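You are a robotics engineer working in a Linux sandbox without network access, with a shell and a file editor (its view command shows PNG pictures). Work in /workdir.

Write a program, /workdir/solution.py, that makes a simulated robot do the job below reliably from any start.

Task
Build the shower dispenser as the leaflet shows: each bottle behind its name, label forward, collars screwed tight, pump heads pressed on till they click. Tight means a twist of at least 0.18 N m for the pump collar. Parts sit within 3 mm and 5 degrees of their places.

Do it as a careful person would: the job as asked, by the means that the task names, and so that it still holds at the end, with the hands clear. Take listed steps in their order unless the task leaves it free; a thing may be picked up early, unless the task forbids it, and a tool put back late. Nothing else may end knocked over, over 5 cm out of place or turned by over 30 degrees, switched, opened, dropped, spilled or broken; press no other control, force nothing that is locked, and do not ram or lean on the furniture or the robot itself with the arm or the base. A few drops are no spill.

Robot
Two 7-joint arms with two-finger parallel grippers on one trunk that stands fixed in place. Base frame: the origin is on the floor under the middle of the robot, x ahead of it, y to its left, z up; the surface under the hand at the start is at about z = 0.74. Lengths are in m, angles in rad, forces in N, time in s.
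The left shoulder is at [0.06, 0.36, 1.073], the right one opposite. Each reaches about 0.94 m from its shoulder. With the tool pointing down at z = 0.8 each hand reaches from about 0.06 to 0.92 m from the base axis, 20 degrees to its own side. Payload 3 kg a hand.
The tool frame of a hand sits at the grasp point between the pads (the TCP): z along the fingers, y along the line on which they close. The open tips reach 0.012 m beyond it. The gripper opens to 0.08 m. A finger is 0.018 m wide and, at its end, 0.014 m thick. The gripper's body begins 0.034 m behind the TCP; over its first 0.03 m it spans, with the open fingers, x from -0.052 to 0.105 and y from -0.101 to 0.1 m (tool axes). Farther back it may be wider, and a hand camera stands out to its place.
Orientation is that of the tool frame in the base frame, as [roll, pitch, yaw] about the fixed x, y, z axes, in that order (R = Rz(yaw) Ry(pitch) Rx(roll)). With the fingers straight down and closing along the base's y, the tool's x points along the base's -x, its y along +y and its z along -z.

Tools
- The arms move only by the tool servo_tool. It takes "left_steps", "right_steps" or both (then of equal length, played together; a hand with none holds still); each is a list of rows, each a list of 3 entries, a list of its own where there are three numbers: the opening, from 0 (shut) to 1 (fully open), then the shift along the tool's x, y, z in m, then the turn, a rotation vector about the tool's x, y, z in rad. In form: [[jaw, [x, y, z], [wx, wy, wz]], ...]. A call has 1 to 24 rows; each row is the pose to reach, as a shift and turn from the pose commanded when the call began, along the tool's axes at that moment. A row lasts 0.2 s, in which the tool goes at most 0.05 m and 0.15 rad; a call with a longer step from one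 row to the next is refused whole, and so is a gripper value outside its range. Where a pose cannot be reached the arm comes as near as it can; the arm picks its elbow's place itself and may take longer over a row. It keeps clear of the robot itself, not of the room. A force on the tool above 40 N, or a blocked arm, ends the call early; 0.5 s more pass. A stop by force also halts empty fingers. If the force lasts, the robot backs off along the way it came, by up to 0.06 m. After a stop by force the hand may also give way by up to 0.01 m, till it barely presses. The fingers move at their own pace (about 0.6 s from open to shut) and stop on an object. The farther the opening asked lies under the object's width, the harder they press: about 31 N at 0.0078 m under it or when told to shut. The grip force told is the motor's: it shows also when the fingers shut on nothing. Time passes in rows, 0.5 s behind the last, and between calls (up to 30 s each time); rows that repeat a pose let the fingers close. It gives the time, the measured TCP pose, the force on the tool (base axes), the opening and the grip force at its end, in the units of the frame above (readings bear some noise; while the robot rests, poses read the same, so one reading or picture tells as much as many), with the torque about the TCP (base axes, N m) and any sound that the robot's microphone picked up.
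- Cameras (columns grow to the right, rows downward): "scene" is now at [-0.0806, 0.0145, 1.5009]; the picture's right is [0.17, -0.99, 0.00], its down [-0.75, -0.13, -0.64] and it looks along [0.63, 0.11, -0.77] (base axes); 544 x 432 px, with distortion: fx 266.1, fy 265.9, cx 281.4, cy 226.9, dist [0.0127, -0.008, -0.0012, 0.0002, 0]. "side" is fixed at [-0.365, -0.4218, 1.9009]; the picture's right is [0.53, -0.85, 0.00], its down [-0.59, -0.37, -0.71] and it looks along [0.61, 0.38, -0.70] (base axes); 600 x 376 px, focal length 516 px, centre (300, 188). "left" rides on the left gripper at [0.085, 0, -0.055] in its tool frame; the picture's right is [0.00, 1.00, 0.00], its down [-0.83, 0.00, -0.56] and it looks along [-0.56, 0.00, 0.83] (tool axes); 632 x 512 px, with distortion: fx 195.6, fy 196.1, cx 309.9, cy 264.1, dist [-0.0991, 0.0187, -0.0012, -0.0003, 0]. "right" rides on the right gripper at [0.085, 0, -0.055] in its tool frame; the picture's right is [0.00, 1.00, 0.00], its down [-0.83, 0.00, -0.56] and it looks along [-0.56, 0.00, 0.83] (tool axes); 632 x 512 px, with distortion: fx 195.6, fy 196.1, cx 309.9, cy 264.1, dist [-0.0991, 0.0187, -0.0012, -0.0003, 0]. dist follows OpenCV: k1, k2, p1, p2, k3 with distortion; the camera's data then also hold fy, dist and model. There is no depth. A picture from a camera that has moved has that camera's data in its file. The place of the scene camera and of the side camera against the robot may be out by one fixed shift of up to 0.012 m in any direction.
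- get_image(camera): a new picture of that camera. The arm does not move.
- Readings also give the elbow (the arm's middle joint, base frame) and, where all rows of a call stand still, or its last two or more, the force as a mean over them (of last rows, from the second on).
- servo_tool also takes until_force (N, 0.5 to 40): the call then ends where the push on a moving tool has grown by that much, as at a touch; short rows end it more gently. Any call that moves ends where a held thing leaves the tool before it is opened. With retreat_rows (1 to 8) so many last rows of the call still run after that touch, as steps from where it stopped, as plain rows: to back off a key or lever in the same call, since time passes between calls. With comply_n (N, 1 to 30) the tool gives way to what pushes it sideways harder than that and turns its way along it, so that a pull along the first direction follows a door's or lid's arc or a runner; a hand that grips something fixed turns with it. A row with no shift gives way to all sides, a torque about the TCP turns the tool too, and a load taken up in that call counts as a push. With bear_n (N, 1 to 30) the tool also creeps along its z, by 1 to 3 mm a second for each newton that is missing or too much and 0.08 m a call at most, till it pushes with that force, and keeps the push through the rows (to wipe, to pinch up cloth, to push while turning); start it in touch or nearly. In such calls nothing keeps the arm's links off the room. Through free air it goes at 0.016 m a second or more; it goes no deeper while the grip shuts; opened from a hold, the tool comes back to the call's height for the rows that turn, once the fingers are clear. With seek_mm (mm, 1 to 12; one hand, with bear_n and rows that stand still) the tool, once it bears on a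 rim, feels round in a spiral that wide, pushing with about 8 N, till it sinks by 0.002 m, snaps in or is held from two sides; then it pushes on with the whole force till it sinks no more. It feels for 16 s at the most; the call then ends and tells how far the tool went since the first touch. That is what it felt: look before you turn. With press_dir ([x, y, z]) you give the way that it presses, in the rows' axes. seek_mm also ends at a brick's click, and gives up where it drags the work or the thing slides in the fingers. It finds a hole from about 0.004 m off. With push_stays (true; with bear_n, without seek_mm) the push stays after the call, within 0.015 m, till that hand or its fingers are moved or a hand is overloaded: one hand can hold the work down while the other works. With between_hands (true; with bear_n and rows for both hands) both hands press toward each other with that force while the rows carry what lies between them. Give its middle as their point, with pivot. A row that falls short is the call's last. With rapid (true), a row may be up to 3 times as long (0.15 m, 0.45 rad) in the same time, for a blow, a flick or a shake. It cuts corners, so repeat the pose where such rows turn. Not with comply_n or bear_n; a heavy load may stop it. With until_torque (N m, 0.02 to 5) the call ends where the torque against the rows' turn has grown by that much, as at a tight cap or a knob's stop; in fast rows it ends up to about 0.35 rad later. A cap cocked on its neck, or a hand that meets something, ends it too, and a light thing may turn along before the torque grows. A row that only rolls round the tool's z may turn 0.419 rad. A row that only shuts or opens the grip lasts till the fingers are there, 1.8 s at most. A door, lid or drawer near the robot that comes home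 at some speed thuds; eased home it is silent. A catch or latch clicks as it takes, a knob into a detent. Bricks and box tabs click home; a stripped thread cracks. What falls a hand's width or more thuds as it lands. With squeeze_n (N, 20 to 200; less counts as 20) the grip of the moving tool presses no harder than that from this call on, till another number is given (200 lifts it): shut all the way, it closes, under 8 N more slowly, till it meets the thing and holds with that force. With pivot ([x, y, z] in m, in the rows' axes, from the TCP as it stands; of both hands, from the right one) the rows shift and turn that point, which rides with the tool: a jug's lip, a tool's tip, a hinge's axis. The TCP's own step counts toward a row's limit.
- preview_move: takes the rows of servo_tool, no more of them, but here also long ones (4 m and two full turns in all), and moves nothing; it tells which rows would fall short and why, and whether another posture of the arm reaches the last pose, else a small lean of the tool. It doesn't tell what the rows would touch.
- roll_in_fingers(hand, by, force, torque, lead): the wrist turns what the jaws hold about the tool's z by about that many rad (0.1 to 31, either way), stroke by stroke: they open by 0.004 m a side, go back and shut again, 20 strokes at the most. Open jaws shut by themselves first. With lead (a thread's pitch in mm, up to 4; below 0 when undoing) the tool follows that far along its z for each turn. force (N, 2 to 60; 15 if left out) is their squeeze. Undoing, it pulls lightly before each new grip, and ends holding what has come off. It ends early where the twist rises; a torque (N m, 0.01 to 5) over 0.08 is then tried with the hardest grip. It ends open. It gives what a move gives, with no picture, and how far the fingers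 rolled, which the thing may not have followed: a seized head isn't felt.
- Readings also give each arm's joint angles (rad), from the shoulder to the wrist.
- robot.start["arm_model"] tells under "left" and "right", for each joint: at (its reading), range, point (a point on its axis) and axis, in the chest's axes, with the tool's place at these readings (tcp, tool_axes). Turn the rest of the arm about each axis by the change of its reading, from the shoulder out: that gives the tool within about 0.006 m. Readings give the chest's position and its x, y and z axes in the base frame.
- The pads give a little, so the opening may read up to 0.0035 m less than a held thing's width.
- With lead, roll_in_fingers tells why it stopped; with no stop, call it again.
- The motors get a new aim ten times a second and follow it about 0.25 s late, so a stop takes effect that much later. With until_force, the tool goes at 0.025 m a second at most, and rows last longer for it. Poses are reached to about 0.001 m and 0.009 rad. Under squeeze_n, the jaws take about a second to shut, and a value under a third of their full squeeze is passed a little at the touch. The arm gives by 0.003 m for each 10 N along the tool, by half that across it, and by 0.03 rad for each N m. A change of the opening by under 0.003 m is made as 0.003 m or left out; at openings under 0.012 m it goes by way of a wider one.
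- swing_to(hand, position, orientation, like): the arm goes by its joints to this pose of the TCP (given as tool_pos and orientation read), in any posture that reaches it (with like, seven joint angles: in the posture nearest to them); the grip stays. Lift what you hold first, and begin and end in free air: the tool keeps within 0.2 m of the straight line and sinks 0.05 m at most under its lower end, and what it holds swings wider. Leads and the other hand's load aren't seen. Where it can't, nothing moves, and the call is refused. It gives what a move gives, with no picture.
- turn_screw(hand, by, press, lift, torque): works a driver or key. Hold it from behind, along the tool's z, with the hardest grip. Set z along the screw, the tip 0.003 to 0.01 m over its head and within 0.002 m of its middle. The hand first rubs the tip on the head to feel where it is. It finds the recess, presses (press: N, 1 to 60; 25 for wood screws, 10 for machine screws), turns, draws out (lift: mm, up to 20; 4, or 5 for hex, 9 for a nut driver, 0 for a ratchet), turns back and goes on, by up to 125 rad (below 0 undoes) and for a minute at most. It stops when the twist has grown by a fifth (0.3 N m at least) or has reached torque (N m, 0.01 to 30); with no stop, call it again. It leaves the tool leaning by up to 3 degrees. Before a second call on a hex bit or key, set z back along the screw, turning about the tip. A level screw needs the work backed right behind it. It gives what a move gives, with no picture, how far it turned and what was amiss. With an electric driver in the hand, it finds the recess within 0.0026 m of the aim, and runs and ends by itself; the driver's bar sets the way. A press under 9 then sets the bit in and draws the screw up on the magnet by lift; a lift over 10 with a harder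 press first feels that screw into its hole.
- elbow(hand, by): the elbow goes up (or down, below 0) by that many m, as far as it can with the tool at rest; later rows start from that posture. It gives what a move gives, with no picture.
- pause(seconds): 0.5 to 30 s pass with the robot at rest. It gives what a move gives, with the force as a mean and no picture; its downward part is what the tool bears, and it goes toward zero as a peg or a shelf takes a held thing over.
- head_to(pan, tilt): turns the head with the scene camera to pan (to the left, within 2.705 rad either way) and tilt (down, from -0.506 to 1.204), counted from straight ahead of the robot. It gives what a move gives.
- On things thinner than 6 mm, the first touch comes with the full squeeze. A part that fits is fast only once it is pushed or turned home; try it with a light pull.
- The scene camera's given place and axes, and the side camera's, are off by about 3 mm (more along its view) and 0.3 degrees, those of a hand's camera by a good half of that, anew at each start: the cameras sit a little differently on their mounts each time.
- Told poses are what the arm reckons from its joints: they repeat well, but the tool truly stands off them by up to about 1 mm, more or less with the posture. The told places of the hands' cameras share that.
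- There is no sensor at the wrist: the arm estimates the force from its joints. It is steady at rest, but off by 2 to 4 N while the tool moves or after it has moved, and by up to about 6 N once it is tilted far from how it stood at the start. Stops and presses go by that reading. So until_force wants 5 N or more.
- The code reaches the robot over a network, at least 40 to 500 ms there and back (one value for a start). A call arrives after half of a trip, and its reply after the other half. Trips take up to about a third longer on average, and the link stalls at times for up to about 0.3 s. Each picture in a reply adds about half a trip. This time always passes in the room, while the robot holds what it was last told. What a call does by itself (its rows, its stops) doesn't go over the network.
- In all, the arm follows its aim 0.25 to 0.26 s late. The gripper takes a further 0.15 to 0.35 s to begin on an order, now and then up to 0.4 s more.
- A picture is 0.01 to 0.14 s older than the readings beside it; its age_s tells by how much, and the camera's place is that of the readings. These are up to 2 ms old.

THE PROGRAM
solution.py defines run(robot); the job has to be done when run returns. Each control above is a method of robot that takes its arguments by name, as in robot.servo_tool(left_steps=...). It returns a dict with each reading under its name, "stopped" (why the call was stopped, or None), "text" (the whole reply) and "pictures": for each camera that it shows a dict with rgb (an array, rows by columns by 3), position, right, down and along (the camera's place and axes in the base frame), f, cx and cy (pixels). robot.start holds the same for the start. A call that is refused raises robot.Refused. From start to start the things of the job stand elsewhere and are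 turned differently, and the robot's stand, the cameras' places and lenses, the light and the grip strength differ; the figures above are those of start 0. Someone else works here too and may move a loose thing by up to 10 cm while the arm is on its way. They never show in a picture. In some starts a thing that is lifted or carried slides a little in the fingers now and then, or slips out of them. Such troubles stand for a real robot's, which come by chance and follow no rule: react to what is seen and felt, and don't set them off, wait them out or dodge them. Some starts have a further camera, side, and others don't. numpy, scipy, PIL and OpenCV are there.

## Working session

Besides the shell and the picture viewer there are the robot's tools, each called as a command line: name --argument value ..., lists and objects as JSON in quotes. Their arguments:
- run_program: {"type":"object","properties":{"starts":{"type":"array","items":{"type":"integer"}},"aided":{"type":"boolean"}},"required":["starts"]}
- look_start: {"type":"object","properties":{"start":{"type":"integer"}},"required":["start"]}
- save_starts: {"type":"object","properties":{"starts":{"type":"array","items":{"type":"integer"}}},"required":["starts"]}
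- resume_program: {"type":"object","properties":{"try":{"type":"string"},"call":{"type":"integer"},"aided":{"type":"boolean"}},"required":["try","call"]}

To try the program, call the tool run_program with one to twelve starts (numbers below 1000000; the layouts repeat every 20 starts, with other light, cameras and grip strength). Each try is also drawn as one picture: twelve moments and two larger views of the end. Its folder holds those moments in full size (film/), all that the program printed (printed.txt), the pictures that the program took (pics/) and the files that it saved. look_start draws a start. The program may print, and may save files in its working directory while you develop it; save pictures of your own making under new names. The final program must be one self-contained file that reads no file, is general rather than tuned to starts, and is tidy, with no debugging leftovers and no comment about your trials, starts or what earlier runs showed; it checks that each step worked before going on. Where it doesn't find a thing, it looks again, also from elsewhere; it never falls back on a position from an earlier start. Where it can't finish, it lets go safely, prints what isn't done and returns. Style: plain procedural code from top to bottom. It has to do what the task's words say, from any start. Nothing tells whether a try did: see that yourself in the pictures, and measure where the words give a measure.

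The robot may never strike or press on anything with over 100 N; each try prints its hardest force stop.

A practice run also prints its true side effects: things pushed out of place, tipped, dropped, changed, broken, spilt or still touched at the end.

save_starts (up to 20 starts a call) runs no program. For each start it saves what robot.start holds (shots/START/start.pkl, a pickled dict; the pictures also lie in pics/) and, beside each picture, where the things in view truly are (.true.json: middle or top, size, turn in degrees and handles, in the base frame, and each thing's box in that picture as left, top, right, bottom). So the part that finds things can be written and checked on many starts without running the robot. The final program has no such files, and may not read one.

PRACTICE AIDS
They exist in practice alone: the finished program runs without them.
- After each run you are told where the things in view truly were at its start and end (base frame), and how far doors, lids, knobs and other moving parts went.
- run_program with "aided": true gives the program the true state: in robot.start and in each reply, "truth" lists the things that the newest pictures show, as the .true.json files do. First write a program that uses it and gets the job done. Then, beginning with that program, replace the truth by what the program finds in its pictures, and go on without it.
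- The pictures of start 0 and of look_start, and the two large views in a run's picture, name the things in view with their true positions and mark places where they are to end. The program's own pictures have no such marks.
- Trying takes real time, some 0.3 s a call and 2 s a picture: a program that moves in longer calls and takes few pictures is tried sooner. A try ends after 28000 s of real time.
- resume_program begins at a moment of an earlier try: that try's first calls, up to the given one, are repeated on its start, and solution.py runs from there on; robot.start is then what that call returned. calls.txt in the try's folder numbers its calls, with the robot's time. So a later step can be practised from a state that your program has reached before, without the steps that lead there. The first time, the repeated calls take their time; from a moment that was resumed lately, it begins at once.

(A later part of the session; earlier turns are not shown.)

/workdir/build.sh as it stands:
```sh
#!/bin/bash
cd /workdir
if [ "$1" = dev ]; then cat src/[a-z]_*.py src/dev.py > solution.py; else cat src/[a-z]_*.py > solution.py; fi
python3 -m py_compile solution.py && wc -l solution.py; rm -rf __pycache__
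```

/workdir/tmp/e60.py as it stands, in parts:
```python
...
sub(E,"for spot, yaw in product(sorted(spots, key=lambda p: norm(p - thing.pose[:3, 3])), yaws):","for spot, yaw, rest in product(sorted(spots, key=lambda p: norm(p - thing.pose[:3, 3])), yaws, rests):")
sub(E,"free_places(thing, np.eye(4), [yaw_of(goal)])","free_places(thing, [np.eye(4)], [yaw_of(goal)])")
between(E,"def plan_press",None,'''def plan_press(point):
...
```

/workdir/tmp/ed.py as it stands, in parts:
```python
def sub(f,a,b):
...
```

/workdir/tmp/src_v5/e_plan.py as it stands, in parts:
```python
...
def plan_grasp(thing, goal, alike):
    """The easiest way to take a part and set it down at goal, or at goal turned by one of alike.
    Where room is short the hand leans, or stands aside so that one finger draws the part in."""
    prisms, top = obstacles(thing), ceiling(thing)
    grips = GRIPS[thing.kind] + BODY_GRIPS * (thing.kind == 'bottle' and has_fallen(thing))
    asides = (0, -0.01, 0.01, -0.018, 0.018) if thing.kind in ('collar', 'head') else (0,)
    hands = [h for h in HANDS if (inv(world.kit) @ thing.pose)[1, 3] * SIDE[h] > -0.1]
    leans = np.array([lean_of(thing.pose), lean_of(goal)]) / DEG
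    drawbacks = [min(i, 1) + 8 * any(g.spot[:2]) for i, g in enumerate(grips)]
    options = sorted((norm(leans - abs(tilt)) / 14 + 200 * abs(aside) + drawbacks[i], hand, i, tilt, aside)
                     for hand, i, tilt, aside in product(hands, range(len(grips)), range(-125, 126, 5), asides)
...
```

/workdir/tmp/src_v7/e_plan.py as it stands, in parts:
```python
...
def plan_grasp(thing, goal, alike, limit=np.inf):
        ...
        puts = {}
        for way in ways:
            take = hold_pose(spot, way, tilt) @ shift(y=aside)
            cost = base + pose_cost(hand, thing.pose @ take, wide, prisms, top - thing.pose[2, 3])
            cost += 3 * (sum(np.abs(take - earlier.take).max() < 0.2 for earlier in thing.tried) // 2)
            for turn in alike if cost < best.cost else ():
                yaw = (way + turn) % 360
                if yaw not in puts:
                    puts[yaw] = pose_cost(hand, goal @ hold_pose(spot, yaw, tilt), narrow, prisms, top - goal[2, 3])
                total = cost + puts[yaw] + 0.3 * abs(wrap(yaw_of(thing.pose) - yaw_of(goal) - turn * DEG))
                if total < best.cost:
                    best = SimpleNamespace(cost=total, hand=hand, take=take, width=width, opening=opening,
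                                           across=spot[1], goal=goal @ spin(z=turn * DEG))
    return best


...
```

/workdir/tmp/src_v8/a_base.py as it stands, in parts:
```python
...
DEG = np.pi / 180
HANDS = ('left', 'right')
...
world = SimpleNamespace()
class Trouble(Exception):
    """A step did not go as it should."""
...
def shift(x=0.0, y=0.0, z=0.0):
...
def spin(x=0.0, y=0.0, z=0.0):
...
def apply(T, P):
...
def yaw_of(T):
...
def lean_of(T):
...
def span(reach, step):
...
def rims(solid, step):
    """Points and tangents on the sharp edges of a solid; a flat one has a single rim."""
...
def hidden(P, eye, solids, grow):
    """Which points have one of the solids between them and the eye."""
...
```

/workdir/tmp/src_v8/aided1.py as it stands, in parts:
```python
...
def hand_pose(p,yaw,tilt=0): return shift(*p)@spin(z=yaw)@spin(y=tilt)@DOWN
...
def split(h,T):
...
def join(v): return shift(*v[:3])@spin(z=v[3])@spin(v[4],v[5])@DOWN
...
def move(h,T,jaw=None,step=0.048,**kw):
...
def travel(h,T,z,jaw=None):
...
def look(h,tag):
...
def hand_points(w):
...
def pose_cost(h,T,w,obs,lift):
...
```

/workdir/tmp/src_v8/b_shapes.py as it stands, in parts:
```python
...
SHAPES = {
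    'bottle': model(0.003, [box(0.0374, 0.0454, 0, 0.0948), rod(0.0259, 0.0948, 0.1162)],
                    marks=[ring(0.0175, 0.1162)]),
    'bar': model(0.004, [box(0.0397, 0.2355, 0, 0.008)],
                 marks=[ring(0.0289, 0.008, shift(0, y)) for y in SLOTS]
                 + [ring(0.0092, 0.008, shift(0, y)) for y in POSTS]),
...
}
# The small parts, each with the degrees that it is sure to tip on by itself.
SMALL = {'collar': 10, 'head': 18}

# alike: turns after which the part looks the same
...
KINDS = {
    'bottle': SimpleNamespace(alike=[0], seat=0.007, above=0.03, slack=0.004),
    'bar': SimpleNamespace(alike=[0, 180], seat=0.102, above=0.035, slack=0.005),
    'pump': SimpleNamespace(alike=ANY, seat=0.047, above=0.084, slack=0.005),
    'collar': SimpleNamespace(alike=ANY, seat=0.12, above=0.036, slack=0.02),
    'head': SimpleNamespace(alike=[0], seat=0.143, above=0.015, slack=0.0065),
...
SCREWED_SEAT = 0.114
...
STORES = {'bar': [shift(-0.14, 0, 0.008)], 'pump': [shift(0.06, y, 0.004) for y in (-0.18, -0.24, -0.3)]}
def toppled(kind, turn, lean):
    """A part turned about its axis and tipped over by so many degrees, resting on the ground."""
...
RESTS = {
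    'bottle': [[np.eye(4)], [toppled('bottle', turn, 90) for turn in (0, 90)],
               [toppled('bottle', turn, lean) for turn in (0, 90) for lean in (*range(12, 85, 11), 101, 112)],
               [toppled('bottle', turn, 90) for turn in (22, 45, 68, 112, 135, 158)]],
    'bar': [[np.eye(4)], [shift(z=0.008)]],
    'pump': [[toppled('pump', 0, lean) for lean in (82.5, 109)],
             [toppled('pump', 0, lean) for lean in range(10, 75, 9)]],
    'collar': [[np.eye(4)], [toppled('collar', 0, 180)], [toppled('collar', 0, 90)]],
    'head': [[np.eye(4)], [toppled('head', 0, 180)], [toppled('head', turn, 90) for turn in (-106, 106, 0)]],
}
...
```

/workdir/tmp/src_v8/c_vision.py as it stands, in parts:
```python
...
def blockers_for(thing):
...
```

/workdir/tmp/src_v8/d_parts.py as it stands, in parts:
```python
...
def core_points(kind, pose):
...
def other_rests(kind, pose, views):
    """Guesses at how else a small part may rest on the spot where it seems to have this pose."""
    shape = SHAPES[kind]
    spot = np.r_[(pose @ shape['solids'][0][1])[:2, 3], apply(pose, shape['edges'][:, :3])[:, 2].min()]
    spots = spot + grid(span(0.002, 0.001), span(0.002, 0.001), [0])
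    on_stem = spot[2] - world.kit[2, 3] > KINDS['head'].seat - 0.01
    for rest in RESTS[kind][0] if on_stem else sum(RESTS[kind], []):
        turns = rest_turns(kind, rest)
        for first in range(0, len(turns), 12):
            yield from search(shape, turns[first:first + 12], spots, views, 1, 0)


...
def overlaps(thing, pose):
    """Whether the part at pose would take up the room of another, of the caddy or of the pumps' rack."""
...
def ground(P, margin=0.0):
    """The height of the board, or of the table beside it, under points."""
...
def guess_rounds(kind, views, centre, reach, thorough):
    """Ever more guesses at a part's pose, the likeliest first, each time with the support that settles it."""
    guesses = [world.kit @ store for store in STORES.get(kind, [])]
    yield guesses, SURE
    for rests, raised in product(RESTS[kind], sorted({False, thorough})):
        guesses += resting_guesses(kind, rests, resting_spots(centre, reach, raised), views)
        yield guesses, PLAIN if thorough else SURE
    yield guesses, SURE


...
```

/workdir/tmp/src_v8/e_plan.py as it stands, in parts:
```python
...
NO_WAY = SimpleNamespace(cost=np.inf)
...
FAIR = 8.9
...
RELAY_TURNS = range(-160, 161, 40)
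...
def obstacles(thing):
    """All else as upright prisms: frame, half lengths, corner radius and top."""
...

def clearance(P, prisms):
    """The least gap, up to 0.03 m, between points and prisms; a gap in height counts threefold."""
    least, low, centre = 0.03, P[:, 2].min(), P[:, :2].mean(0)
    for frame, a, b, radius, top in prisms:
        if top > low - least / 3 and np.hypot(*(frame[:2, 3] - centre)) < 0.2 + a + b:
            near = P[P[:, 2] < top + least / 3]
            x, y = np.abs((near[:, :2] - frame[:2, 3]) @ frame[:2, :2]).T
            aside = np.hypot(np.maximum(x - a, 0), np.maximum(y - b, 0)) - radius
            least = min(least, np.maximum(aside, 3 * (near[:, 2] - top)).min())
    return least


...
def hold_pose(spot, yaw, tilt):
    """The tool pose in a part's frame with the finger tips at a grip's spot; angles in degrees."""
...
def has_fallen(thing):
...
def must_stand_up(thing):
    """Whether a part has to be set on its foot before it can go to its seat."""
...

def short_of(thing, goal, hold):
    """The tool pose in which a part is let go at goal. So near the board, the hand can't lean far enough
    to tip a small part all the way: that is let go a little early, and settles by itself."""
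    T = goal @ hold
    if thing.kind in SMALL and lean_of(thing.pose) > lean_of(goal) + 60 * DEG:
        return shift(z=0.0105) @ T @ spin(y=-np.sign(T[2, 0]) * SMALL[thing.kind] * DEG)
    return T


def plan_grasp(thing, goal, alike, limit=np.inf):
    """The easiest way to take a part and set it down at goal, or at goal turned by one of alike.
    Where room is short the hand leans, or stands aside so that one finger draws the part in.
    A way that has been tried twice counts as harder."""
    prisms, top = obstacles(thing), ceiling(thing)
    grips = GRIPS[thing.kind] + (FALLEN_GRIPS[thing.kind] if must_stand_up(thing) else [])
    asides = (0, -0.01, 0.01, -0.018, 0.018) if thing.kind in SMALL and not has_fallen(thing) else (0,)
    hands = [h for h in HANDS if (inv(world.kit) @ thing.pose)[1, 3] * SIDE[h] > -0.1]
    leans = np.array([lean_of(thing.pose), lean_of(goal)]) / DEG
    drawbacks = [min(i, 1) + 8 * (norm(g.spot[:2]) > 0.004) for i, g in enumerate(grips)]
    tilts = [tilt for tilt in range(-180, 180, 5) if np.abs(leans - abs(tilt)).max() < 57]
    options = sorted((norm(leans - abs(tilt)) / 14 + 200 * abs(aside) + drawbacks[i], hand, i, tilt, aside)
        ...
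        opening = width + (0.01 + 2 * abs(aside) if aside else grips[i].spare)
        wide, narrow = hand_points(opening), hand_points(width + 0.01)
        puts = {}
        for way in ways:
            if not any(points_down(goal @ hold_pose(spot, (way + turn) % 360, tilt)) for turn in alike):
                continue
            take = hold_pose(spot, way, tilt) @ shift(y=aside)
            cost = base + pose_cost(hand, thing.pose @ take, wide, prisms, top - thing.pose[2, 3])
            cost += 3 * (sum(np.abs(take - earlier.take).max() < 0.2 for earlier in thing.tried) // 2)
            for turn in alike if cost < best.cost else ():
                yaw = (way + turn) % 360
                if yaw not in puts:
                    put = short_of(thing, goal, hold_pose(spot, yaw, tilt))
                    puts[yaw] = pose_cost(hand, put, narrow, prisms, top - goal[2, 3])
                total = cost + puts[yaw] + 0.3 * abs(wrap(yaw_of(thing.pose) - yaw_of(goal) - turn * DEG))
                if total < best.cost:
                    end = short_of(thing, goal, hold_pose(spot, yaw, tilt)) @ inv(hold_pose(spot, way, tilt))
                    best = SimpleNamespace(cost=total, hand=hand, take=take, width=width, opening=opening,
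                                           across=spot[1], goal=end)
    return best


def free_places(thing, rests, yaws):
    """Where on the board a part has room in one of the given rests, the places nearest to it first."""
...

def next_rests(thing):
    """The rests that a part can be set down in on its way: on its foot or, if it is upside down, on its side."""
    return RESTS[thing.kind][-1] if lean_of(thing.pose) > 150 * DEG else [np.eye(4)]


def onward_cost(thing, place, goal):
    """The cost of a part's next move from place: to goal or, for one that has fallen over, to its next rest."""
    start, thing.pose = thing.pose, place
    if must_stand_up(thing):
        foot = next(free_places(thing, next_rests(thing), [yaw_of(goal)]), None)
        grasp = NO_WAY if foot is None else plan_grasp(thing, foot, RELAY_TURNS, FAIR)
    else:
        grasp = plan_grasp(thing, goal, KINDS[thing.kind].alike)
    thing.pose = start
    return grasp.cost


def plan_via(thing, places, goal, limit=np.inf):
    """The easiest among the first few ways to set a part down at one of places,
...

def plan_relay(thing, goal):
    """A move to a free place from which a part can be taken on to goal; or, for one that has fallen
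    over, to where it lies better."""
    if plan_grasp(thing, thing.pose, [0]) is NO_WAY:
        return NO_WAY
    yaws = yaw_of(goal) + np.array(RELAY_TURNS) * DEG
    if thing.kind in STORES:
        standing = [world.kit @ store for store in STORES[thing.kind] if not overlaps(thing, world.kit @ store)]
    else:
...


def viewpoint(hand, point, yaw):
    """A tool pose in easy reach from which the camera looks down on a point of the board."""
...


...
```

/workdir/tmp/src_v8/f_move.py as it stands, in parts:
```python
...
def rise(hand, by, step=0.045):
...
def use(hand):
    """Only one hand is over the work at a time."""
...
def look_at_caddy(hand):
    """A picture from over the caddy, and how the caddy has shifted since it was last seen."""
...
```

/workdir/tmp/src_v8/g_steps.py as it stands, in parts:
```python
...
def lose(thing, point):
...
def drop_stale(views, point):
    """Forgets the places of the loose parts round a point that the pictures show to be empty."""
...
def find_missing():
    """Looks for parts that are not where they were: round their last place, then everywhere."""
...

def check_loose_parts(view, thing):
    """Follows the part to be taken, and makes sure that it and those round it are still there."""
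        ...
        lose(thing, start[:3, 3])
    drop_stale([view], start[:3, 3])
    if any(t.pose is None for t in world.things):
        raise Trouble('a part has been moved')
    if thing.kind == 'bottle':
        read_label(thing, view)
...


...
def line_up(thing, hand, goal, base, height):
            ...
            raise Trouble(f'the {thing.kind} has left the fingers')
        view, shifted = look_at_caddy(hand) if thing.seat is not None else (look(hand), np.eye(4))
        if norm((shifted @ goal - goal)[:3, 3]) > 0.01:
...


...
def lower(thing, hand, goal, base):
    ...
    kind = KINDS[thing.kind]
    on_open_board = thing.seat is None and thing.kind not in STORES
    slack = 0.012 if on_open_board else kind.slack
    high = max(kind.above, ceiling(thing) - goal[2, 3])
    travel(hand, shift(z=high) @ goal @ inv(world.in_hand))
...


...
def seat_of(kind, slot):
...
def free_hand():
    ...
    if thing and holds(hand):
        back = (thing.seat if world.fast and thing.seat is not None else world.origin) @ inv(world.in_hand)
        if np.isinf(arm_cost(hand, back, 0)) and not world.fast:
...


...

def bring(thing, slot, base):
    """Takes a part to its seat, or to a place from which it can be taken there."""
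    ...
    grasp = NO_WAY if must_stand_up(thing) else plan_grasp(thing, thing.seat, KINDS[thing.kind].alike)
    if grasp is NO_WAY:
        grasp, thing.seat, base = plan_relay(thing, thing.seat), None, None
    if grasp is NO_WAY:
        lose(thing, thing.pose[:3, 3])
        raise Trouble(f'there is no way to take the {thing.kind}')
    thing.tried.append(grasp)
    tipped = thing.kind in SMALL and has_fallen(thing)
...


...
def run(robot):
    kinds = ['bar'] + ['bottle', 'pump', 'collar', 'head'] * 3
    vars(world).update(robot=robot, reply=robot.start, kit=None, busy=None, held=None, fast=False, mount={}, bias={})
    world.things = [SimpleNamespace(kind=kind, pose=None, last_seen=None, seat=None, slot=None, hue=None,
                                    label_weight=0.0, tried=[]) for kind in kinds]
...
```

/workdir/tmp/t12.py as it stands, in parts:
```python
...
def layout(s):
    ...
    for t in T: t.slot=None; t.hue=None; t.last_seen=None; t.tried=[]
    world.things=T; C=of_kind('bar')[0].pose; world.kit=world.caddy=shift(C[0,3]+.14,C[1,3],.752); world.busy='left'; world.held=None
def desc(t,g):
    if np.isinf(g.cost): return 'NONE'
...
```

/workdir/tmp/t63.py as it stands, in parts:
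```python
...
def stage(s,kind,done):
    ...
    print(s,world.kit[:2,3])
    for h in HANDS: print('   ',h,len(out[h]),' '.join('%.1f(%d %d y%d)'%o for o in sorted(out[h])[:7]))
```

```bash
cd /workdir && python3 - <<'EOF'
import glob,re,collections
H=collections.Counter(); odd=[]
for f in sorted(glob.glob('runs/0[234]*/log.txt')):
    kind=None; L=open(f).read().split('\n')
    for i,l in enumerate(L):
        if '== install' in l: kind=l.split('install ')[1].split()[0]
        if ' pick ' in l: pk=l
        if 'lowered dz' in l and kind=='collar' and ' 120.' in pk:
            dz=float(l.split('dz ')[1].split()[0]); H[round(dz)]+=1
            if dz>5.5: odd.append((f.split('/')[1],dz,pk.split('pick ')[1][:32],L[i+1][10:70]))
print(sorted(H.items()))
for o in odd[-40:]: print(*o)
EOF
grep -h TROUBLE runs/0[34]*/log.txt | sed 's/^ *[0-9]* #[0-9]* *//' | cut -c1-70 | sed 's/[0-9.]\+/N/g' | sort | uniq -c | sort -rn | head -40
```

```text
[(-4, 17), (0, 35), (1, 3), (2, 14), (3, 55), (4, 5), (5, 28), (6, 2), (11, 4), (12, 17), (13, 1), (19, 11), (20, 5)]
023_start82 11.8 right cost 7.8 tilt 25 yaw 5 ope  seen (0.2 -67.7 120.1 y35 l0.0) 0.80 err [ 0.6 -0.5 -0.1] y
023_start89 12.4 right cost 3.4 tilt 0 yaw 50 ope  seen (-0.3 0.3 120.2 y5 l0.0) 0.79 err [ 0.2 -1.  -0.4] y1 
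027_start105 12.3 right cost 3.6 tilt 5 yaw -25 op  seen (0.4 66.9 120.3 y65 l0.0) 0.77 err [-0.4 -0.  -0.2] y1
027_start107 12.3 right cost 2.7 tilt 10 yaw 25 op  seen (-0.3 -67.9 120.4 y15 l0.0) 0.79 err [ 0.5 -0.1  0.6] 
027_start97 11.5 right cost 1.5 tilt 0 yaw 40 ope  seen (0.1 68.2 120.1 y-0 l0.0) 0.63 err [-0.4  0.5  0.5] y-
027_start97 11.8 right cost 3.4 tilt 5 yaw -25 op  seen (0.3 0.9 120.2 y-0 l0.1) 0.63 err [-1.1  0.3  0.6] y11
027_start98 12.3 right cost 1.6 tilt 0 yaw 55 ope  seen (0.2 68.2 120.2 y0 l0.0) 0.78 err [0.7 0.1 0.1] y107 t
027_start99 10.9 right cost 8.0 tilt 5 yaw 30 ope  seen (-0.2 -0.1 120.3 y-0 l0.0) 0.81 err [-0.5 -0.2 -0.2] y
028_start120 11.9 right cost 3.8 tilt 5 yaw 60 ope  seen (-0.5 67.7 119.9 y-25 l0.0) 0.70 err [ 0.5  0.1 -0. ] 
035_start101 12.3 right cost 4.5 tilt 5 yaw 25 ope  seen (0.2 67.0 120.5 y20 l0.0) 0.80 err [-0.8  0.   0.1] y-
035_start208 12.0 right cost 2.7 tilt 10 yaw 25 op  seen (0.2 -68.5 120.3 y10 l0.0) 0.73 err [-0.7 -0.8 -0.2] y
035_start213 12.4 right cost 2.6 tilt 10 yaw 20 op  seen (-0.0 68.0 120.1 y20 l0.0) 0.77 err [-0.3  0.  -0.2] y
035_start233 11.3 right cost 2.5 tilt 10 yaw 15 op  seen (-0.5 68.1 120.0 y25 l0.0) 0.74 err [-0.3 -1.  -0.7] y
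035_start265 11.3 right cost 2.6 tilt 10 yaw 5 ope  seen (-0.6 0.2 120.3 y-0 l0.0) 0.76 err [-1.1  0.4  0.9] y7
035_start265 11.7 right cost 5.4 tilt 10 yaw 25 op  seen (-0.3 -67.7 120.4 y15 l0.0) 0.74 err [ 0.2 -0.4  0.9] 
035_start283 12.0 right cost 2.9 tilt 5 yaw 25 ope  seen (0.0 0.3 120.6 y5 l0.0) 0.79 err [-0.8  0.3  0.5] y-1 
035_start310 12.2 right cost 3.5 tilt 5 yaw 25 ope  seen (-0.9 -0.3 120.9 y10 l0.0) 0.77 err [-0.2 -0.6  1. ] y
046_start1011 11.9 right cost 3.9 tilt 10 yaw 25 op  seen (-0.1 68.1 120.1 y15 l0.0) 0.73 
046_start1019 11.6 right cost 4.2 tilt 0 yaw -15 op  seen (-0.4 -69.0 120.8 y50 l0.0) 0.60 
046_start1022 12.5 right cost 4.3 tilt 25 yaw 10 op  seen (-1.4 67.3 120.7 y30 l0.0) 0.75 
046_start1024 10.9 right cost 2.6 tilt 10 yaw 25 op  seen (-0.5 -68.1 120.3 y15 l0.0) 0.77 
047_start352 5.7 left cost 1.3 tilt 0 yaw -150 op  seen (1.0 67.6 125.2 y100 l0.0) 0.82 err [ 0.4  0.3 -0.1] y
047_start353 19.1 right cost 2.8 tilt 10 yaw 20 op  seen (-0.0 68.0 139.0 y20 l0.0) 0.80 err [-0.1 -0.6 -0. ] y
047_start353 18.9 left cost 1.2 tilt 0 yaw -65 ope  seen (-0.3 69.3 139.6 y20 l0.0) 0.81 err [ 0.7 -0.4  0.6] y
047_start353 19.2 left cost 1.2 tilt 0 yaw -65 ope  seen (0.0 68.6 139.3 y20 l0.0) 0.78 err [ 1.  -0.1  0.2] y-
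047_start353 19.5 left cost 1.3 tilt 0 yaw -80 ope  seen (-0.1 69.3 139.5 y25 l0.0) 0.77 err [ 0.9 -0.3  0.5] y
047_start353 19.4 left cost 1.4 tilt 0 yaw -90 ope  seen (0.4 68.9 139.4 y25 l0.0) 0.75 err [ 0.3 -0.8  0.3] y-
047_start353 19.5 left cost 1.4 tilt 0 yaw -95 ope  seen (-0.4 68.5 139.0 y40 l0.1) 0.80 err [ 1.6 -0.2 -0.1] y
047_start353 19.2 left cost 1.4 tilt 0 yaw -105 op  seen (-0.9 69.4 140.1 y40 l0.0) 0.76 err [ 1.1 -0.2  1. ] y
047_start353 19.6 left cost 1.4 tilt 0 yaw -110 op  seen (0.0 68.4 139.2 y55 l0.0) 0.78 err [ 1.  -0.3  0.2] y-
047_start353 19.3 left cost 1.4 tilt 0 yaw -120 op  seen (0.4 68.6 139.3 y65 l0.0) 0.78 err [ 1.4 -0.1  0.3] y-
047_start353 19.3 left cost 1.4 tilt 0 yaw -125 op  seen (-1.0 68.9 139.9 y65 l0.0) 0.76 err [0.9 0.2 0.8] y-7 
047_start353 19.4 left cost 1.4 tilt 0 yaw -135 op  seen (-1.3 69.1 140.0 y80 l0.0) 0.75 err [0.6 0.4 1. ] y-7 
047_start353 19.9 left cost 1.4 tilt 0 yaw -145 op  seen (0.1 68.1 139.3 y90 l0.0) 0.79 err [ 1.1 -0.6  0.2] y-
047_start353 19.3 left cost 1.3 tilt 0 yaw -150 op  seen (0.9 68.3 139.2 y95 l0.0) 0.80 err [ 0.8 -0.4  0.1] y-
047_start353 19.4 left cost 1.4 tilt 0 yaw -160 op  seen (-0.2 68.8 139.8 y95 l0.0) 0.76 err [0.8 0.1 0.7] y-8 
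047_start353 19.6 left cost 1.4 tilt 0 yaw -165 op  seen (0.4 69.6 139.1 y110 l0.0) 0.76 err [ 1.4 -0.1  0. ] y
047_start353 19.4 left cost 1.4 tilt 0 yaw -175 op  seen (-0.3 68.3 139.3 y120 l0.0) 0.78 err [ 0.7 -0.4  0.2] 
048_start355 12.6 right cost 1.4 tilt 0 yaw 35 ope  seen (-0.1 67.9 120.4 y5 l0.0) 0.71 err [-0.5  0.  -0.3] y6
     97 TROUBLE INJECTED drop
     30 TROUBLE there is no room to take the bottle
     27 TROUBLE a part has been moved
     25 TROUBLE a pump head is out of reach
     24 TROUBLE there is no room to take the head
     22 TROUBLE stopped in row N (left hand): the held thing left the tool; th
     18 TROUBLE there is no way to take the bottle
     18 TROUBLE the arm does not reach
     17 TROUBLE stopped in row N (left hand): the force on the tool passed its
      6 TROUBLE stopped in row N (right hand): the held thing left the tool; t
      5 TROUBLE there is no way to take the collar
      4 TROUBLE the fingers did not close on the bottle
      4 TROUBLE the bottle does not go in
      3 TROUBLE a collar is not to be found
      2 TROUBLE the hand met something on its way to the bottle
      2 TROUBLE the collar is not quite where it was
      2 TROUBLE the collar does not go in
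      2 TROUBLE a collar does not get tight
      1 TROUBLE the head is not seen in the fingers
      1 TROUBLE the bottle is not where it was put
      1 TROUBLE the bottle is not seen in the fingers
      1 TROUBLE the bottle is not quite where it was
      1 TROUBLE the bottle is not between the fingers
      1 TROUBLE stopped in row N (left hand): the held thing left the tool; t
      1 TROUBLE stopped in row N (left hand): the arm was blocked (forearm on 
```

```bash
cd /workdir/tmp && cat > t64.py <<'EOF'
from t63 import *
pts=hand_points(0.05)
for s in (0,1,2,3,4,5,7,9,10,11,13,15,16,17,18):
    t=stage(s,'collar',0); pr=obstacles(t); out={(h,a):[] for h in HANDS for a in (-30,50)}
    for p in free_places(t,[np.eye(4)],span(180*DEG,20*DEG)[1:]):
        for h,a in out:
            c=sum(pose_cost(h,hand_pose(p[:3,3]+[0,0,.02],yaw_of(p),b*DEG),pts,pr,0.15) for b in (a,0))
            if np.isfinite(c): out[h,a].append((round(c,1),*[int(round(x)) for x in (inv(world.kit)@p)[:2,3]*1000],int(round(yaw_of(p)/DEG))))
    print(s,world.kit[:2,3])
    for h in HANDS: print('   ',h[0],*['%d: n%d '%(a,len(out[h,a]))+' '.join('%.1f(%d %d y%d)'%o for o in sorted(out[h,a])[:3]) for a in (-30,50)])
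EOF
python3 t64.py
```

```text
0 [0.56 0.1 ]
    l -30: n84 1.0(-60 250 y-100) 1.0(-15 200 y-100) 1.0(-15 250 y-100) 50: n103 0.2(-150 250 y-20) 0.2(-150 250 y0) 0.2(-150 300 y0)
    r -30: n1 4.8(-150 -100 y160) 50: n3 2.5(-150 -300 y-20) 4.2(-150 -100 y120) 4.4(-150 -300 y-40)
1 [0.61 0.15]
    l -30: n92 0.2(75 250 y0) 0.2(75 300 y0) 0.9(75 200 y-80) 50: n107 0.2(-150 200 y0) 0.2(-150 250 y0) 0.2(-150 300 y0)
    r -30: n3 6.8(-150 -100 y140) 7.0(-150 -100 y160) 11.4(-150 -100 y-140) 50: n1 5.3(-150 -100 y120)
2 [0.76 0.05]
    l -30: n119 0.2(-105 100 y-20) 0.2(-105 150 y-20) 0.2(-60 300 y0) 50: n61 0.2(-150 250 y-20) 0.2(-150 300 y-20) 0.2(-150 300 y0)
    r -30: n6 0.3(-150 -100 y20) 0.3(-105 -100 y20) 2.2(-150 -100 y140) 50: n1 4.3(-150 -100 y120)
3 [0.71 0.  ]
    l -30: n78 0.2(-60 200 y-20) 0.2(75 250 y-20) 0.2(75 300 y-20) 50: n76 0.2(-150 250 y-20) 0.2(-150 300 y-20) 0.2(-105 250 y-20)
    r -30: n3 2.3(-150 -100 y140) 2.4(-150 -100 y160) 3.9(-150 -100 y120) 50: n0 
4 [0.76 0.  ]
    l -30: n92 0.2(-105 100 y-20) 0.2(-105 150 y-20) 0.2(-105 200 y-20) 50: n62 0.2(-150 250 y-20) 0.2(-150 300 y-20) 0.3(-150 250 y-40)
    r -30: n5 2.3(-150 -100 y140) 2.4(-150 -100 y160) 3.9(-150 -100 y120) 50: n4 1.1(-150 -200 y100) 3.0(-150 -200 y80) 4.3(-150 -100 y120)
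5 [0.61 0.05]
    l -30: n93 0.2(75 300 y0) 0.3(75 250 y0) 0.9(75 200 y-80) 50: n100 0.2(-150 250 y-20) 0.2(-150 300 y-20) 0.2(-150 300 y0)
    r -30: n3 2.5(-150 -100 y160) 2.6(-150 -100 y140) 8.8(-150 -100 y-140) 50: n1 4.2(-150 -100 y120)
7 [0.66 0.  ]
    l -30: n63 0.3(30 300 y0) 0.3(75 250 y0) 0.3(75 300 y0) 50: n91 0.2(-150 250 y-20) 0.2(-150 300 y-20) 0.2(-105 250 y-20)
    r -30: n3 2.2(-150 -100 y140) 2.4(-150 -100 y160) 3.9(-150 -100 y120) 50: n0 
9 [ 0.56 -0.05]
    l -30: n13 1.6(75 150 y-100) 2.0(75 150 y-120) 2.5(-150 150 y-160) 50: n97 0.2(-150 250 y-40) 0.2(-150 250 y-20) 0.2(-150 300 y-40)
    r -30: n10 1.2(-150 -150 y160) 2.0(-150 -150 y180) 2.2(-150 -100 y140) 50: n6 2.0(-150 -250 y-20) 3.4(-150 -150 y100) 3.6(-150 -200 y0)
10 [0.66 0.15]
    l -30: n97 0.2(30 250 y0) 0.2(30 300 y0) 0.2(75 250 y0) 50: n97 0.2(-150 200 y0) 0.2(-150 250 y0) 0.2(-150 300 y0)
    r -30: n6 1.2(-105 -100 y40) 5.9(-60 -150 y40) 6.5(-150 -100 y140) 50: n3 3.9(-150 -250 y20) 5.1(-150 -250 y40) 5.2(-150 -100 y120)
11 [0.66 0.1 ]
    l -30: n98 0.2(30 250 y0) 0.2(30 300 y0) 0.2(75 250 y0) 50: n96 0.2(-150 250 y-20) 0.2(-150 250 y0) 0.2(-150 300 y0)
    r -30: n4 0.2(-105 -100 y40) 4.0(-150 -100 y140) 4.3(-150 -100 y160) 50: n1 4.2(-150 -100 y120)
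13 [0.71 0.05]
    l -30: n111 0.2(-15 300 y0) 0.2(30 300 y0) 0.2(75 250 y-20) 50: n76 0.2(-150 250 y-20) 0.2(-150 300 y-20) 0.2(-150 300 y0)
    r -30: n6 2.3(-150 -100 y140) 2.4(-150 -100 y160) 2.5(-150 -150 y160) 50: n5 1.0(-150 -200 y100) 1.8(-150 -200 y80) 3.5(-150 -200 y-20)
15 [0.66 0.05]
    l -30: n99 0.2(30 300 y0) 0.2(75 300 y0) 0.3(30 250 y0) 50: n92 0.2(-150 250 y-20) 0.2(-150 300 y-20) 0.2(-150 300 y0)
    r -30: n3 2.4(-150 -100 y140) 2.4(-150 -100 y160) 4.1(-150 -100 y120) 50: n1 4.2(-150 -100 y120)
16 [0.71 0.1 ]
    l -30: n109 0.2(-15 250 y0) 0.2(-15 300 y0) 0.2(30 250 y0) 50: n80 0.2(-150 250 y-20) 0.2(-150 250 y0) 0.2(-150 300 y0)
    r -30: n5 0.2(-105 -100 y40) 0.4(-150 -100 y40) 3.7(-150 -100 y140) 50: n1 4.2(-150 -100 y120)
17 [0.61 0.  ]
    l -30: n53 0.3(75 300 y0) 0.9(75 150 y-100) 1.0(75 150 y-120) 50: n101 0.2(-150 250 y-20) 0.2(-150 300 y-20) 0.2(-105 250 y-20)
    r -30: n2 2.2(-150 -100 y140) 2.4(-150 -100 y160) 50: n1 4.2(-150 -100 y120)
18 [ 0.61 -0.05]
    l -30: n12 0.2(75 250 y-20) 1.5(75 150 y-100) 1.9(75 150 y-120) 50: n97 0.2(-150 250 y-40) 0.2(-150 250 y-20) 0.2(-150 300 y-20)
    r -30: n4 1.9(-150 -300 y140) 2.2(-150 -100 y140) 2.4(-150 -100 y160) 50: n6 1.5(-150 -300 y20) 2.3(-150 -300 y0) 3.8(-150 -300 y-40)
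```

```bash
cd /workdir/tmp && cat ed.py && cat > e70.py <<'EOF'
from ed import *
sub(B,'''# The small parts, each with the degrees that it is sure to tip on by itself.
SMALL = {'collar': 10, 'head': 18}
''','''# The small parts, each with the leans in degrees from which it settles by itself on its side and on its foot.
SMALL = {'collar': (100, 35), 'head': (110, 20)}
''')
sub(B,'''    'collar': [[np.eye(4)], [toppled('collar', 0, 180)], [toppled('collar', 0, 90)]],
''','''    'collar': [[np.eye(4)], [toppled('collar', 0, 180)], [toppled('collar', 0, 90)],
               [toppled('collar', 0, lean) for lean in (18, 32, 50, 70, 110, 130, 148, 162)]],
''')
sub(D,'''    on_stem = spot[2] - world.kit[2, 3] > KINDS['head'].seat - 0.01
    for rest in RESTS[kind][0] if on_stem else sum(RESTS[kind], []):''','''    on_pump = spot[2] - world.kit[2, 3] > SCREWED_SEAT
    for rest in sum(RESTS[kind][:1 if on_pump else 3], []):''')
sub(D,'''    for rests, raised in product(RESTS[kind], sorted({False, thorough})):
''','''    rounds = product(RESTS[kind], sorted({False, thorough}))
    for rests, raised in sorted(rounds, key=lambda pair: pair[1] and kind in SMALL):
''')
s=open(E).read()
a=s.index('def short_of'); b=s.index('def plan_grasp')
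s=s[:a]+'''def staleness(thing, take):
    """A way that has been tried twice counts as harder."""
    return 3 * (sum(np.abs(take - earlier.take).max() < 0.2 for earlier in thing.tried) // 2)


def blindness(thing, hand, T):
    """So does one on which other things hide the part from the hand's camera."""
    eye = (shift(z=0.02) @ T @ world.mount[hand])[:3, 3]
    return 20 * hidden(core_points(thing.kind, thing.pose)[::6], eye, blockers_for(thing), 0).mean()


'''+s[b:]
open(E,'w').write(s)
sub(E,'''draws the part in.
    A way that has been tried twice counts as harder."""''','''draws the part in."""''')
sub(E,'''            cost += 3 * (sum(np.abs(take - earlier.take).max() < 0.2 for earlier in thing.tried) // 2)
''','''            cost += staleness(thing, take)
            if cost < best.cost and thing.kind in SMALL:
                cost += blindness(thing, hand, thing.pose @ take)
''')
sub(E,'''                    put = short_of(thing, goal, hold_pose(spot, yaw, tilt))
                    puts[yaw] = pose_cost(hand, put, narrow, prisms, top - goal[2, 3])
''','''                    puts[yaw] = pose_cost(hand, goal @ hold_pose(spot, yaw, tilt), narrow, prisms, top - goal[2, 3])
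''')
sub(E,'''                    end = short_of(thing, goal, hold_pose(spot, yaw, tilt)) @ inv(hold_pose(spot, way, tilt))
                    best = SimpleNamespace(cost=total, hand=hand, take=take, width=width, opening=opening,
                                           across=spot[1], goal=end)
''','''                    end = goal @ hold_pose(spot, yaw, tilt) @ inv(hold_pose(spot, way, tilt))
                    best = SimpleNamespace(cost=total, hand=hand, take=take, width=width, opening=opening,
                                           across=spot[1], goal=end)
''')
s=open(E).read()
a=s.index('def next_rests'); b=s.index('def onward_cost')
s=s[:a]+s[b:]
open(E,'w').write(s)
sub(E,'''for one that has fallen over, to its next rest."""''','''for one that has fallen over, onto its foot."""''')
sub(E,'''free_places(thing, next_rests(thing), [yaw_of(goal)])''','''free_places(thing, [np.eye(4)], [yaw_of(goal)])''')
s=open(E).read()
a=s.index('def plan_relay'); b=s.index('def viewpoint')
s=s[:a]+'''def first_way(thing, routes):
    """The first of these routes by which a part can go."""
    return next((grasp for grasp in (plan_via(thing, *route) for route in routes) if grasp is not NO_WAY), NO_WAY)


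def roll_of(pose):
    """The degrees by which a part on its side is turned about its own axis."""
    return np.arctan2(pose[2, 1], -pose[2, 0]) / DEG


def leaning_places(thing, hand, lean):
    """The best few free places for a hand to lean by so many degrees, each facing the way that it leans."""
    prisms, points = obstacles(thing), hand_points(0.05)
    poses = [hand_pose((x, 0, 0.02), np.pi * (lean < 0), tilt * DEG)
             for x, tilt in ((-0.01, lean), (0.01, lean), (0, 0))]
    options = [(sum(pose_cost(hand, place @ T, points, prisms, 0.17) for T in poses), place)
               for place in free_places(thing, [np.eye(4)], np.arange(0, 360, 20) * DEG)]
    return [place for cost, place in sorted(options, key=lambda option: option[0])[:5] if cost < FAIR]


def plan_tipping(thing):
    """The next move of a collar or head that has fallen over: from its top onto its side, from there onto
    its foot. That takes all the lean that the hand has, so the part may first have to go where there is room."""
    inverted = lean_of(thing.pose) > 125 * DEG
    roll = 0 if inverted else roll_of(thing.pose)
    rest = toppled(thing.kind, roll, 180 if inverted else 90)
    tipped = shift(z=0.005) @ spin(z=np.pi) @ toppled(thing.kind, roll, SMALL[thing.kind][not inverted])
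    places = [[leaning_places(thing, hand, lean) for lean in (50, -30)] for hand in HANDS]
    roomiest = sum(max(places, key=lambda pair: min(map(len, pair))), [])
    nearer = [place for target in roomiest[:1]
              for place in sorted(free_places(thing, [rest], np.array(RELAY_TURNS) * DEG),
                                  key=lambda place: norm((place - target)[:2, 3]))]

    def untried(poses):
        return [T for T in poses if all(norm((T - earlier.goal)[:2, 3]) > 0.02 for earlier in thing.tried[-3:])]

    routes = [[place @ tipped for pair in places for place in sum(pair, [])],
              untried(place @ rest for place in roomiest)] + [[place] for place in untried(nearer)]
    return first_way(thing, [(route, None) for route in routes])


def plan_relay(thing, goal):
    """A move to a free place from which a part can be taken on to goal; or, for one that has fallen
    over, to where it lies better."""
    if plan_grasp(thing, thing.pose, [0]) is NO_WAY:
        return NO_WAY
    if thing.kind in SMALL and has_fallen(thing):
        return plan_tipping(thing)
    yaws = yaw_of(goal) + np.array(RELAY_TURNS) * DEG
    if thing.kind in STORES:
        standing = [world.kit @ store for store in STORES[thing.kind] if not overlaps(thing, world.kit @ store)]
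    else:
        standing = list(islice(free_places(thing, [np.eye(4)], [0] if thing.kind == 'collar' else yaws), 90))
    lying = []
    if has_fallen(thing) and thing.kind != 'bar':
        rest = toppled(thing.kind, roll_of(thing.pose), 82.5 if thing.kind == 'pump' else 90)
        lying = [place for place in free_places(thing, [rest], yaws)
                 if all(np.abs(place - earlier.goal).max() > 0.06 for earlier in thing.tried)]
    routes = (standing, goal, FAIR), (lying, goal, FAIR), (standing, goal), (lying, goal), (lying, None)
    return first_way(thing, routes)


def plan_push(thing):
    """A stroke with which the fingers, or just one of them, push a part out of a corner onto the open board."""
    prisms, everything = obstacles(thing), obstacles(None)
    core, edges = core_points(thing.kind, thing.pose), apply(thing.pose, SHAPES[thing.kind]['edges'][:, :3])
    body = apply(thing.pose, rims(SHAPES[thing.kind]['solids'][0], 0.003)[:, :3])
    middle = np.r_[body.mean(0)[:2], edges[:, 2].min()]
    best = NO_WAY
    for heading, length in product(range(0, 360, 15), (0.07, 0.03)):
        way = spin(z=heading * DEG)[:3, 0]
        end = middle + length * way
        base = 20 * length * way[0] - 200 * clearance(end[None] + [0, 0, 0.045], prisms, 0.1)
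        if (base > best.cost or ground(end[None], -0.025)[0] < ground(middle[None])[0]
                or min(clearance(core + gone * way, prisms) for gone in np.linspace(0.01, length, 7)) < 0.001):
            continue
        back = ((middle - body) @ way).max()
        for hand, quarter, tilt, aside in product(HANDS, range(0, 360, 90), range(-24, 49, 12), (0, -0.047, 0.047)):
            opening = 0.08 if aside else 0.006
            points, hold = hand_points(opening), hold_pose((0, aside, 0.003), heading + quarter, tilt)
            starts = (shift(*middle - (back + gap) * way) @ hold for gap in (0.014, 0.022, 0.03))
            start = next((T for T in starts if np.isfinite(pose_cost(hand, T, points, everything, 0.17))), None)
            if start is None:
                continue
            take, stop = inv(thing.pose) @ start, shift(*end - (back + 0.01) * way) @ hold
            cost = base + abs(tilt) / 12 + 40 * abs(aside) + staleness(thing, take)
            cost += max(pose_cost(hand, T, points, prisms, 0.17) for T in np.linspace(start, stop, 6))
            if cost < best.cost:
                best = SimpleNamespace(cost=cost, hand=hand, take=take, opening=opening, stop=stop,
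                                       goal=shift(*length * way) @ thing.pose)
    return best


'''+s[b:]
open(E,'w').write(s)
sub(E,'''def clearance(P, prisms):
    """The least gap, up to 0.03 m, between points and prisms; a gap in height counts threefold."""
    least, low, centre = 0.03, P[:, 2].min(), P[:, :2].mean(0)
''','''def clearance(P, prisms, least=0.03):
    """The least gap, up to the given one, between points and prisms; a gap in height counts threefold."""
    low, centre = P[:, 2].min(), P[:, :2].mean(0)
''')
sub(G,'''look_at_caddy(hand) if thing.seat is not None else (look(hand), np.eye(4))''','''(look(hand), np.eye(4)) if world.relayed else look_at_caddy(hand)''')
sub(G,'''    on_open_board = thing.seat is None and thing.kind not in STORES
    slack = 0.012 if on_open_board else kind.slack
''','''    slack = 0.012 if world.relayed and thing.kind not in STORES else kind.slack
''')
sub(G,'''world.fast and thing.seat is not None else''','''world.fast and not world.relayed else''')
sub(G,'''    if grasp is NO_WAY:
        grasp, thing.seat, base = plan_relay(thing, thing.seat), None, None
    if grasp is NO_WAY:
        lose(thing, thing.pose[:3, 3])
        raise Trouble(f'there is no way to take the {thing.kind}')
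''','''    world.relayed = grasp is NO_WAY
    if world.relayed:
        grasp, base = plan_relay(thing, thing.seat), None
    if grasp is NO_WAY:
        push_out(thing)
        return
''')
sub(G,'''def bring(thing, slot, base):''','''def push_out(thing):
    """Pushes a part that the fingers can't get round toward the open board, and finds it there."""
    push, point = plan_push(thing), thing.pose[:3, 3]
    if push is NO_WAY:
        lose(thing, point)
        raise Trouble(f'there is no way to take the {thing.kind}')
    thing.tried.append(push)
    start = thing.pose @ push.take
    use(push.hand)
    travel(push.hand, shift(z=0.05) @ start, push.opening)
    check_surroundings(look(push.hand), point)
    if not move(push.hand, start, until_force=8):
        move(push.hand, push.stop, until_force=8)
    lose(thing, push.goal[:3, 3])
    rise(push.hand, 0.05, 0.016)
    find_missing()


def bring(thing, slot, base):''')
sub(G,'''def check_loose_parts(view, thing):''','''def check_surroundings(view, point):
    drop_stale([view], point)
    if any(t.pose is None for t in world.things):
        raise Trouble('a part has been moved')


def check_loose_parts(view, thing):''')
sub(G,'''    drop_stale([view], start[:3, 3])
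    if any(t.pose is None for t in world.things):
        raise Trouble('a part has been moved')
''','''    check_surroundings(view, start[:3, 3])
''')
sub(G,'''    vars(world).update(robot=robot, reply=robot.start, kit=None, busy=None, held=None, fast=False, mount={}, bias={})
''','''    vars(world).update(robot=robot, reply=robot.start, kit=None, mount={}, bias={},
                       busy=None, held=None, fast=False, relayed=False)
''')
EOF
python3 e70.py && cd .. && ./build.sh dev && awk 'length>120{print FNR}' src/[a-g]_*.py
cd tmp && python3 - <<'EOF'
s=open('t12.py').read()
s=s.replace("world.busy='left'; world.held=None","world.busy='left'; world.held=None\n    M=shift(.085,0,-.055); M[:3,:3]=np.array([[0,1,0],[-.83,0,-.56],[-.56,0,.83]]).T; world.mount={h:M for h in HANDS}")
open('t12.py','w').write(s)
EOF
cat > t65.py <<'EOF'
from t63 import *
N=int(sys.argv[1]); rng=np.random.default_rng(int(sys.argv[2]))
only=eval(sys.argv[3]) if len(sys.argv)>3 else None
bad=0
def at_(T): return '(%.0f %.0f)'%tuple((inv(world.kit)@T)[:2,3]*1000)
for i in range(N):
    s=(i*7+int(sys.argv[2]))%20; kind=('collar','head')[rng.integers(2)]; done=rng.integers(3)
    t=stage(s,kind,done); slot=2-done; goal=seat_of(kind,slot)
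    f=0 if rng.uniform()<.3 else rng.uniform()**2
    p=t.pose[:3,3]*(1-f)+f*goal[:3,3]
    rs=RESTS[kind][rng.integers(0,3)]; rest=rs[rng.integers(len(rs))]
    PTS=SHAPES[kind]['edges'][:,:3]
    for _ in range(3000):
        a,r=rng.uniform(0,6.28),rng.uniform(.0,.1)
        pose=shift(p[0]+r*np.cos(a),p[1]+r*np.sin(a),.752)@spin(z=rng.uniform(0,6.28))@rest
        if ground(apply(pose,np.array([[0,0,.01]])),-.005)[0]>.75 and clearance(apply(pose,PTS),obstacles(t))>0.0005: break
    else: continue
    if only and i not in only: continue
    t.pose=pose; R=inv(world.kit)@pose; out=[]; t0=time.time(); r2=np.random.default_rng(i)
    for _ in range(10):
        g=NO_WAY if must_stand_up(t) else plan_grasp(t,goal,KINDS[kind].alike)
        if g is not NO_WAY: out.append(desc(t,g)); break
        g=plan_relay(t,goal)
        if g is NO_WAY:
            g=plan_push(t)
            if g is NO_WAY: out.append('BAD'); break
            out.append('P%s%d%s'%(g.hand[0],g.opening*1000,at_(g.goal)))
        else: out.append('R%s%.0f%sl%.0f'%(g.hand[0],g.cost,at_(g.goal),lean_of(g.goal)/DEG))
        t.tried.append(g)
        T=g.goal; l=lean_of(T); want=round(l/(90*DEG))*90*DEG
        if abs(l-want)>.01:
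            ax=np.cross([0,0,1],T[:3,2]); ax/=norm(ax); T=shift(*T[:3,3])@spin(*ax*(want-l))@shift(*-T[:3,3])@T
            if kind=='head' and abs(want-90*DEG)<.1 and abs(roll_of(T))<50: T=T@spin(z=(r2.choice([-106,106])-roll_of(T))*DEG)
            T=shift(z=.752-apply(T,PTS)[:,2].min())@T
        t.pose=shift(*T[:3,3]+[*r2.normal(0,.002,2),0])@spin(z=r2.normal(0,.08))@shift(*-T[:3,3])@T
    else: out.append('BAD loop')
    bad+='BAD' in out[-1]
    if len(out)>1 or 'BAD' in out[-1]: print(i,s,kind,done,at_(pose),'lean',round(lean_of(R)/DEG),*out,'%.0fs'%(time.time()-t0),flush=True)
print('bad',bad)
EOF
(timeout 560 python3 t65.py 30 1 > o1.txt 2>&1 &) ; timeout 560 python3 t65.py 30 2 > o2.txt 2>&1; cat o1.txt o2.txt
```

```text
def sub(f,a,b):
    s=open(f).read(); assert s.count(a)==1,(f,a,s.count(a)); open(f,'w').write(s.replace(a,b))
def between(f,a,b,new):
    s=open(f).read(); i=s.index(a); j=s.index(b,i) if b else len(s); open(f,'w').write(s[:i]+new+s[j:])
A,B,C,D,E,F,G=['/workdir/src/'+n+'.py' for n in('a_base','b_shapes','c_vision','d_parts','e_plan','f_move','g_steps')]
V='/workdir/src/dev.py'
1989 solution.py
0 1 collar 1 (-49 -190) lean 90 Pr6(-41 -219) Pr80(-56 -194) Rr15(-152 -96)l35 r1 28s
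1 8 head 0 (-112 -209) lean 180 Rr12(-151 -142)l110 Rr7(-141 147)l90 Rl1(84 300)l90 Rl1(39 300)l90 Rl3(84 250)l90 Rl4(77 191)l90 Rl3(84 300)l90 Rl3(39 300)l90 Rl4(84 250)l90 Rl5(77 191)l90 BAD loop 120s
2 15 collar 2 (-40 -253) lean 90 Pr6(-48 -224) Pr6(-40 -254) Pr6(-44 -221) Pr80(-74 -211) Rr7(-146 -101)l35 r1 47s
3 2 collar 0 (15 -126) lean 90 BAD 5s
4 9 collar 1 (-40 -248) lean 90 Rr8(-146 -201)l35 r1 15s
5 16 head 2 (-159 -285) lean 90 Rr8(-157 194)l90 Rl6(72 300)l20 l2 32s
6 3 head 0 (-57 -80) lean 0 Pr80(-75 -13) Pr6(-91 59) Pr6(-159 79) l2 72s
8 17 head 0 (-167 -215) lean 90 Rr7(-147 -151)l20 r2 11s
10 11 collar 2 (-23 -164) lean 180 Rr9(-149 -93)l100 Rr4(-149 -96)l35 r1 39s
12 5 head 0 (-86 -166) lean 180 Rr7(-151 -142)l110 Rr6(-96 147)l90 Rl1(84 300)l90 Rl1(84 250)l90 Rl3(77 191)l90 Rl6(-159 300)l90 Rl5(72 300)l20 l2 130s
0 2 head 0 (-65 -142) lean 180 Rr7(-149 -92)l110 Rl2(-159 303)l90 Rl5(-108 101)l20 l10a 27s
2 16 collar 0 (-74 -121) lean 90 Rr4(-149 -96)l35 l2t5 13s
3 3 collar 1 (-59 -199) lean 180 Rr9(-151 -93)l100 Rr4(-149 -96)l35 r1 36s
5 17 collar 0 (-6 -137) lean 180 BAD 12s
7 11 collar 0 (-45 -134) lean 90 Pr80(-30 -160) Pr80(-4 -175) BAD 37s
9 5 collar 1 (-60 -214) lean 180 Rr3(-105 150)l180 Rl1(75 300)l180 Rl6(-143 248)l100 Rl4(-11 300)l35 l1 428s
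```

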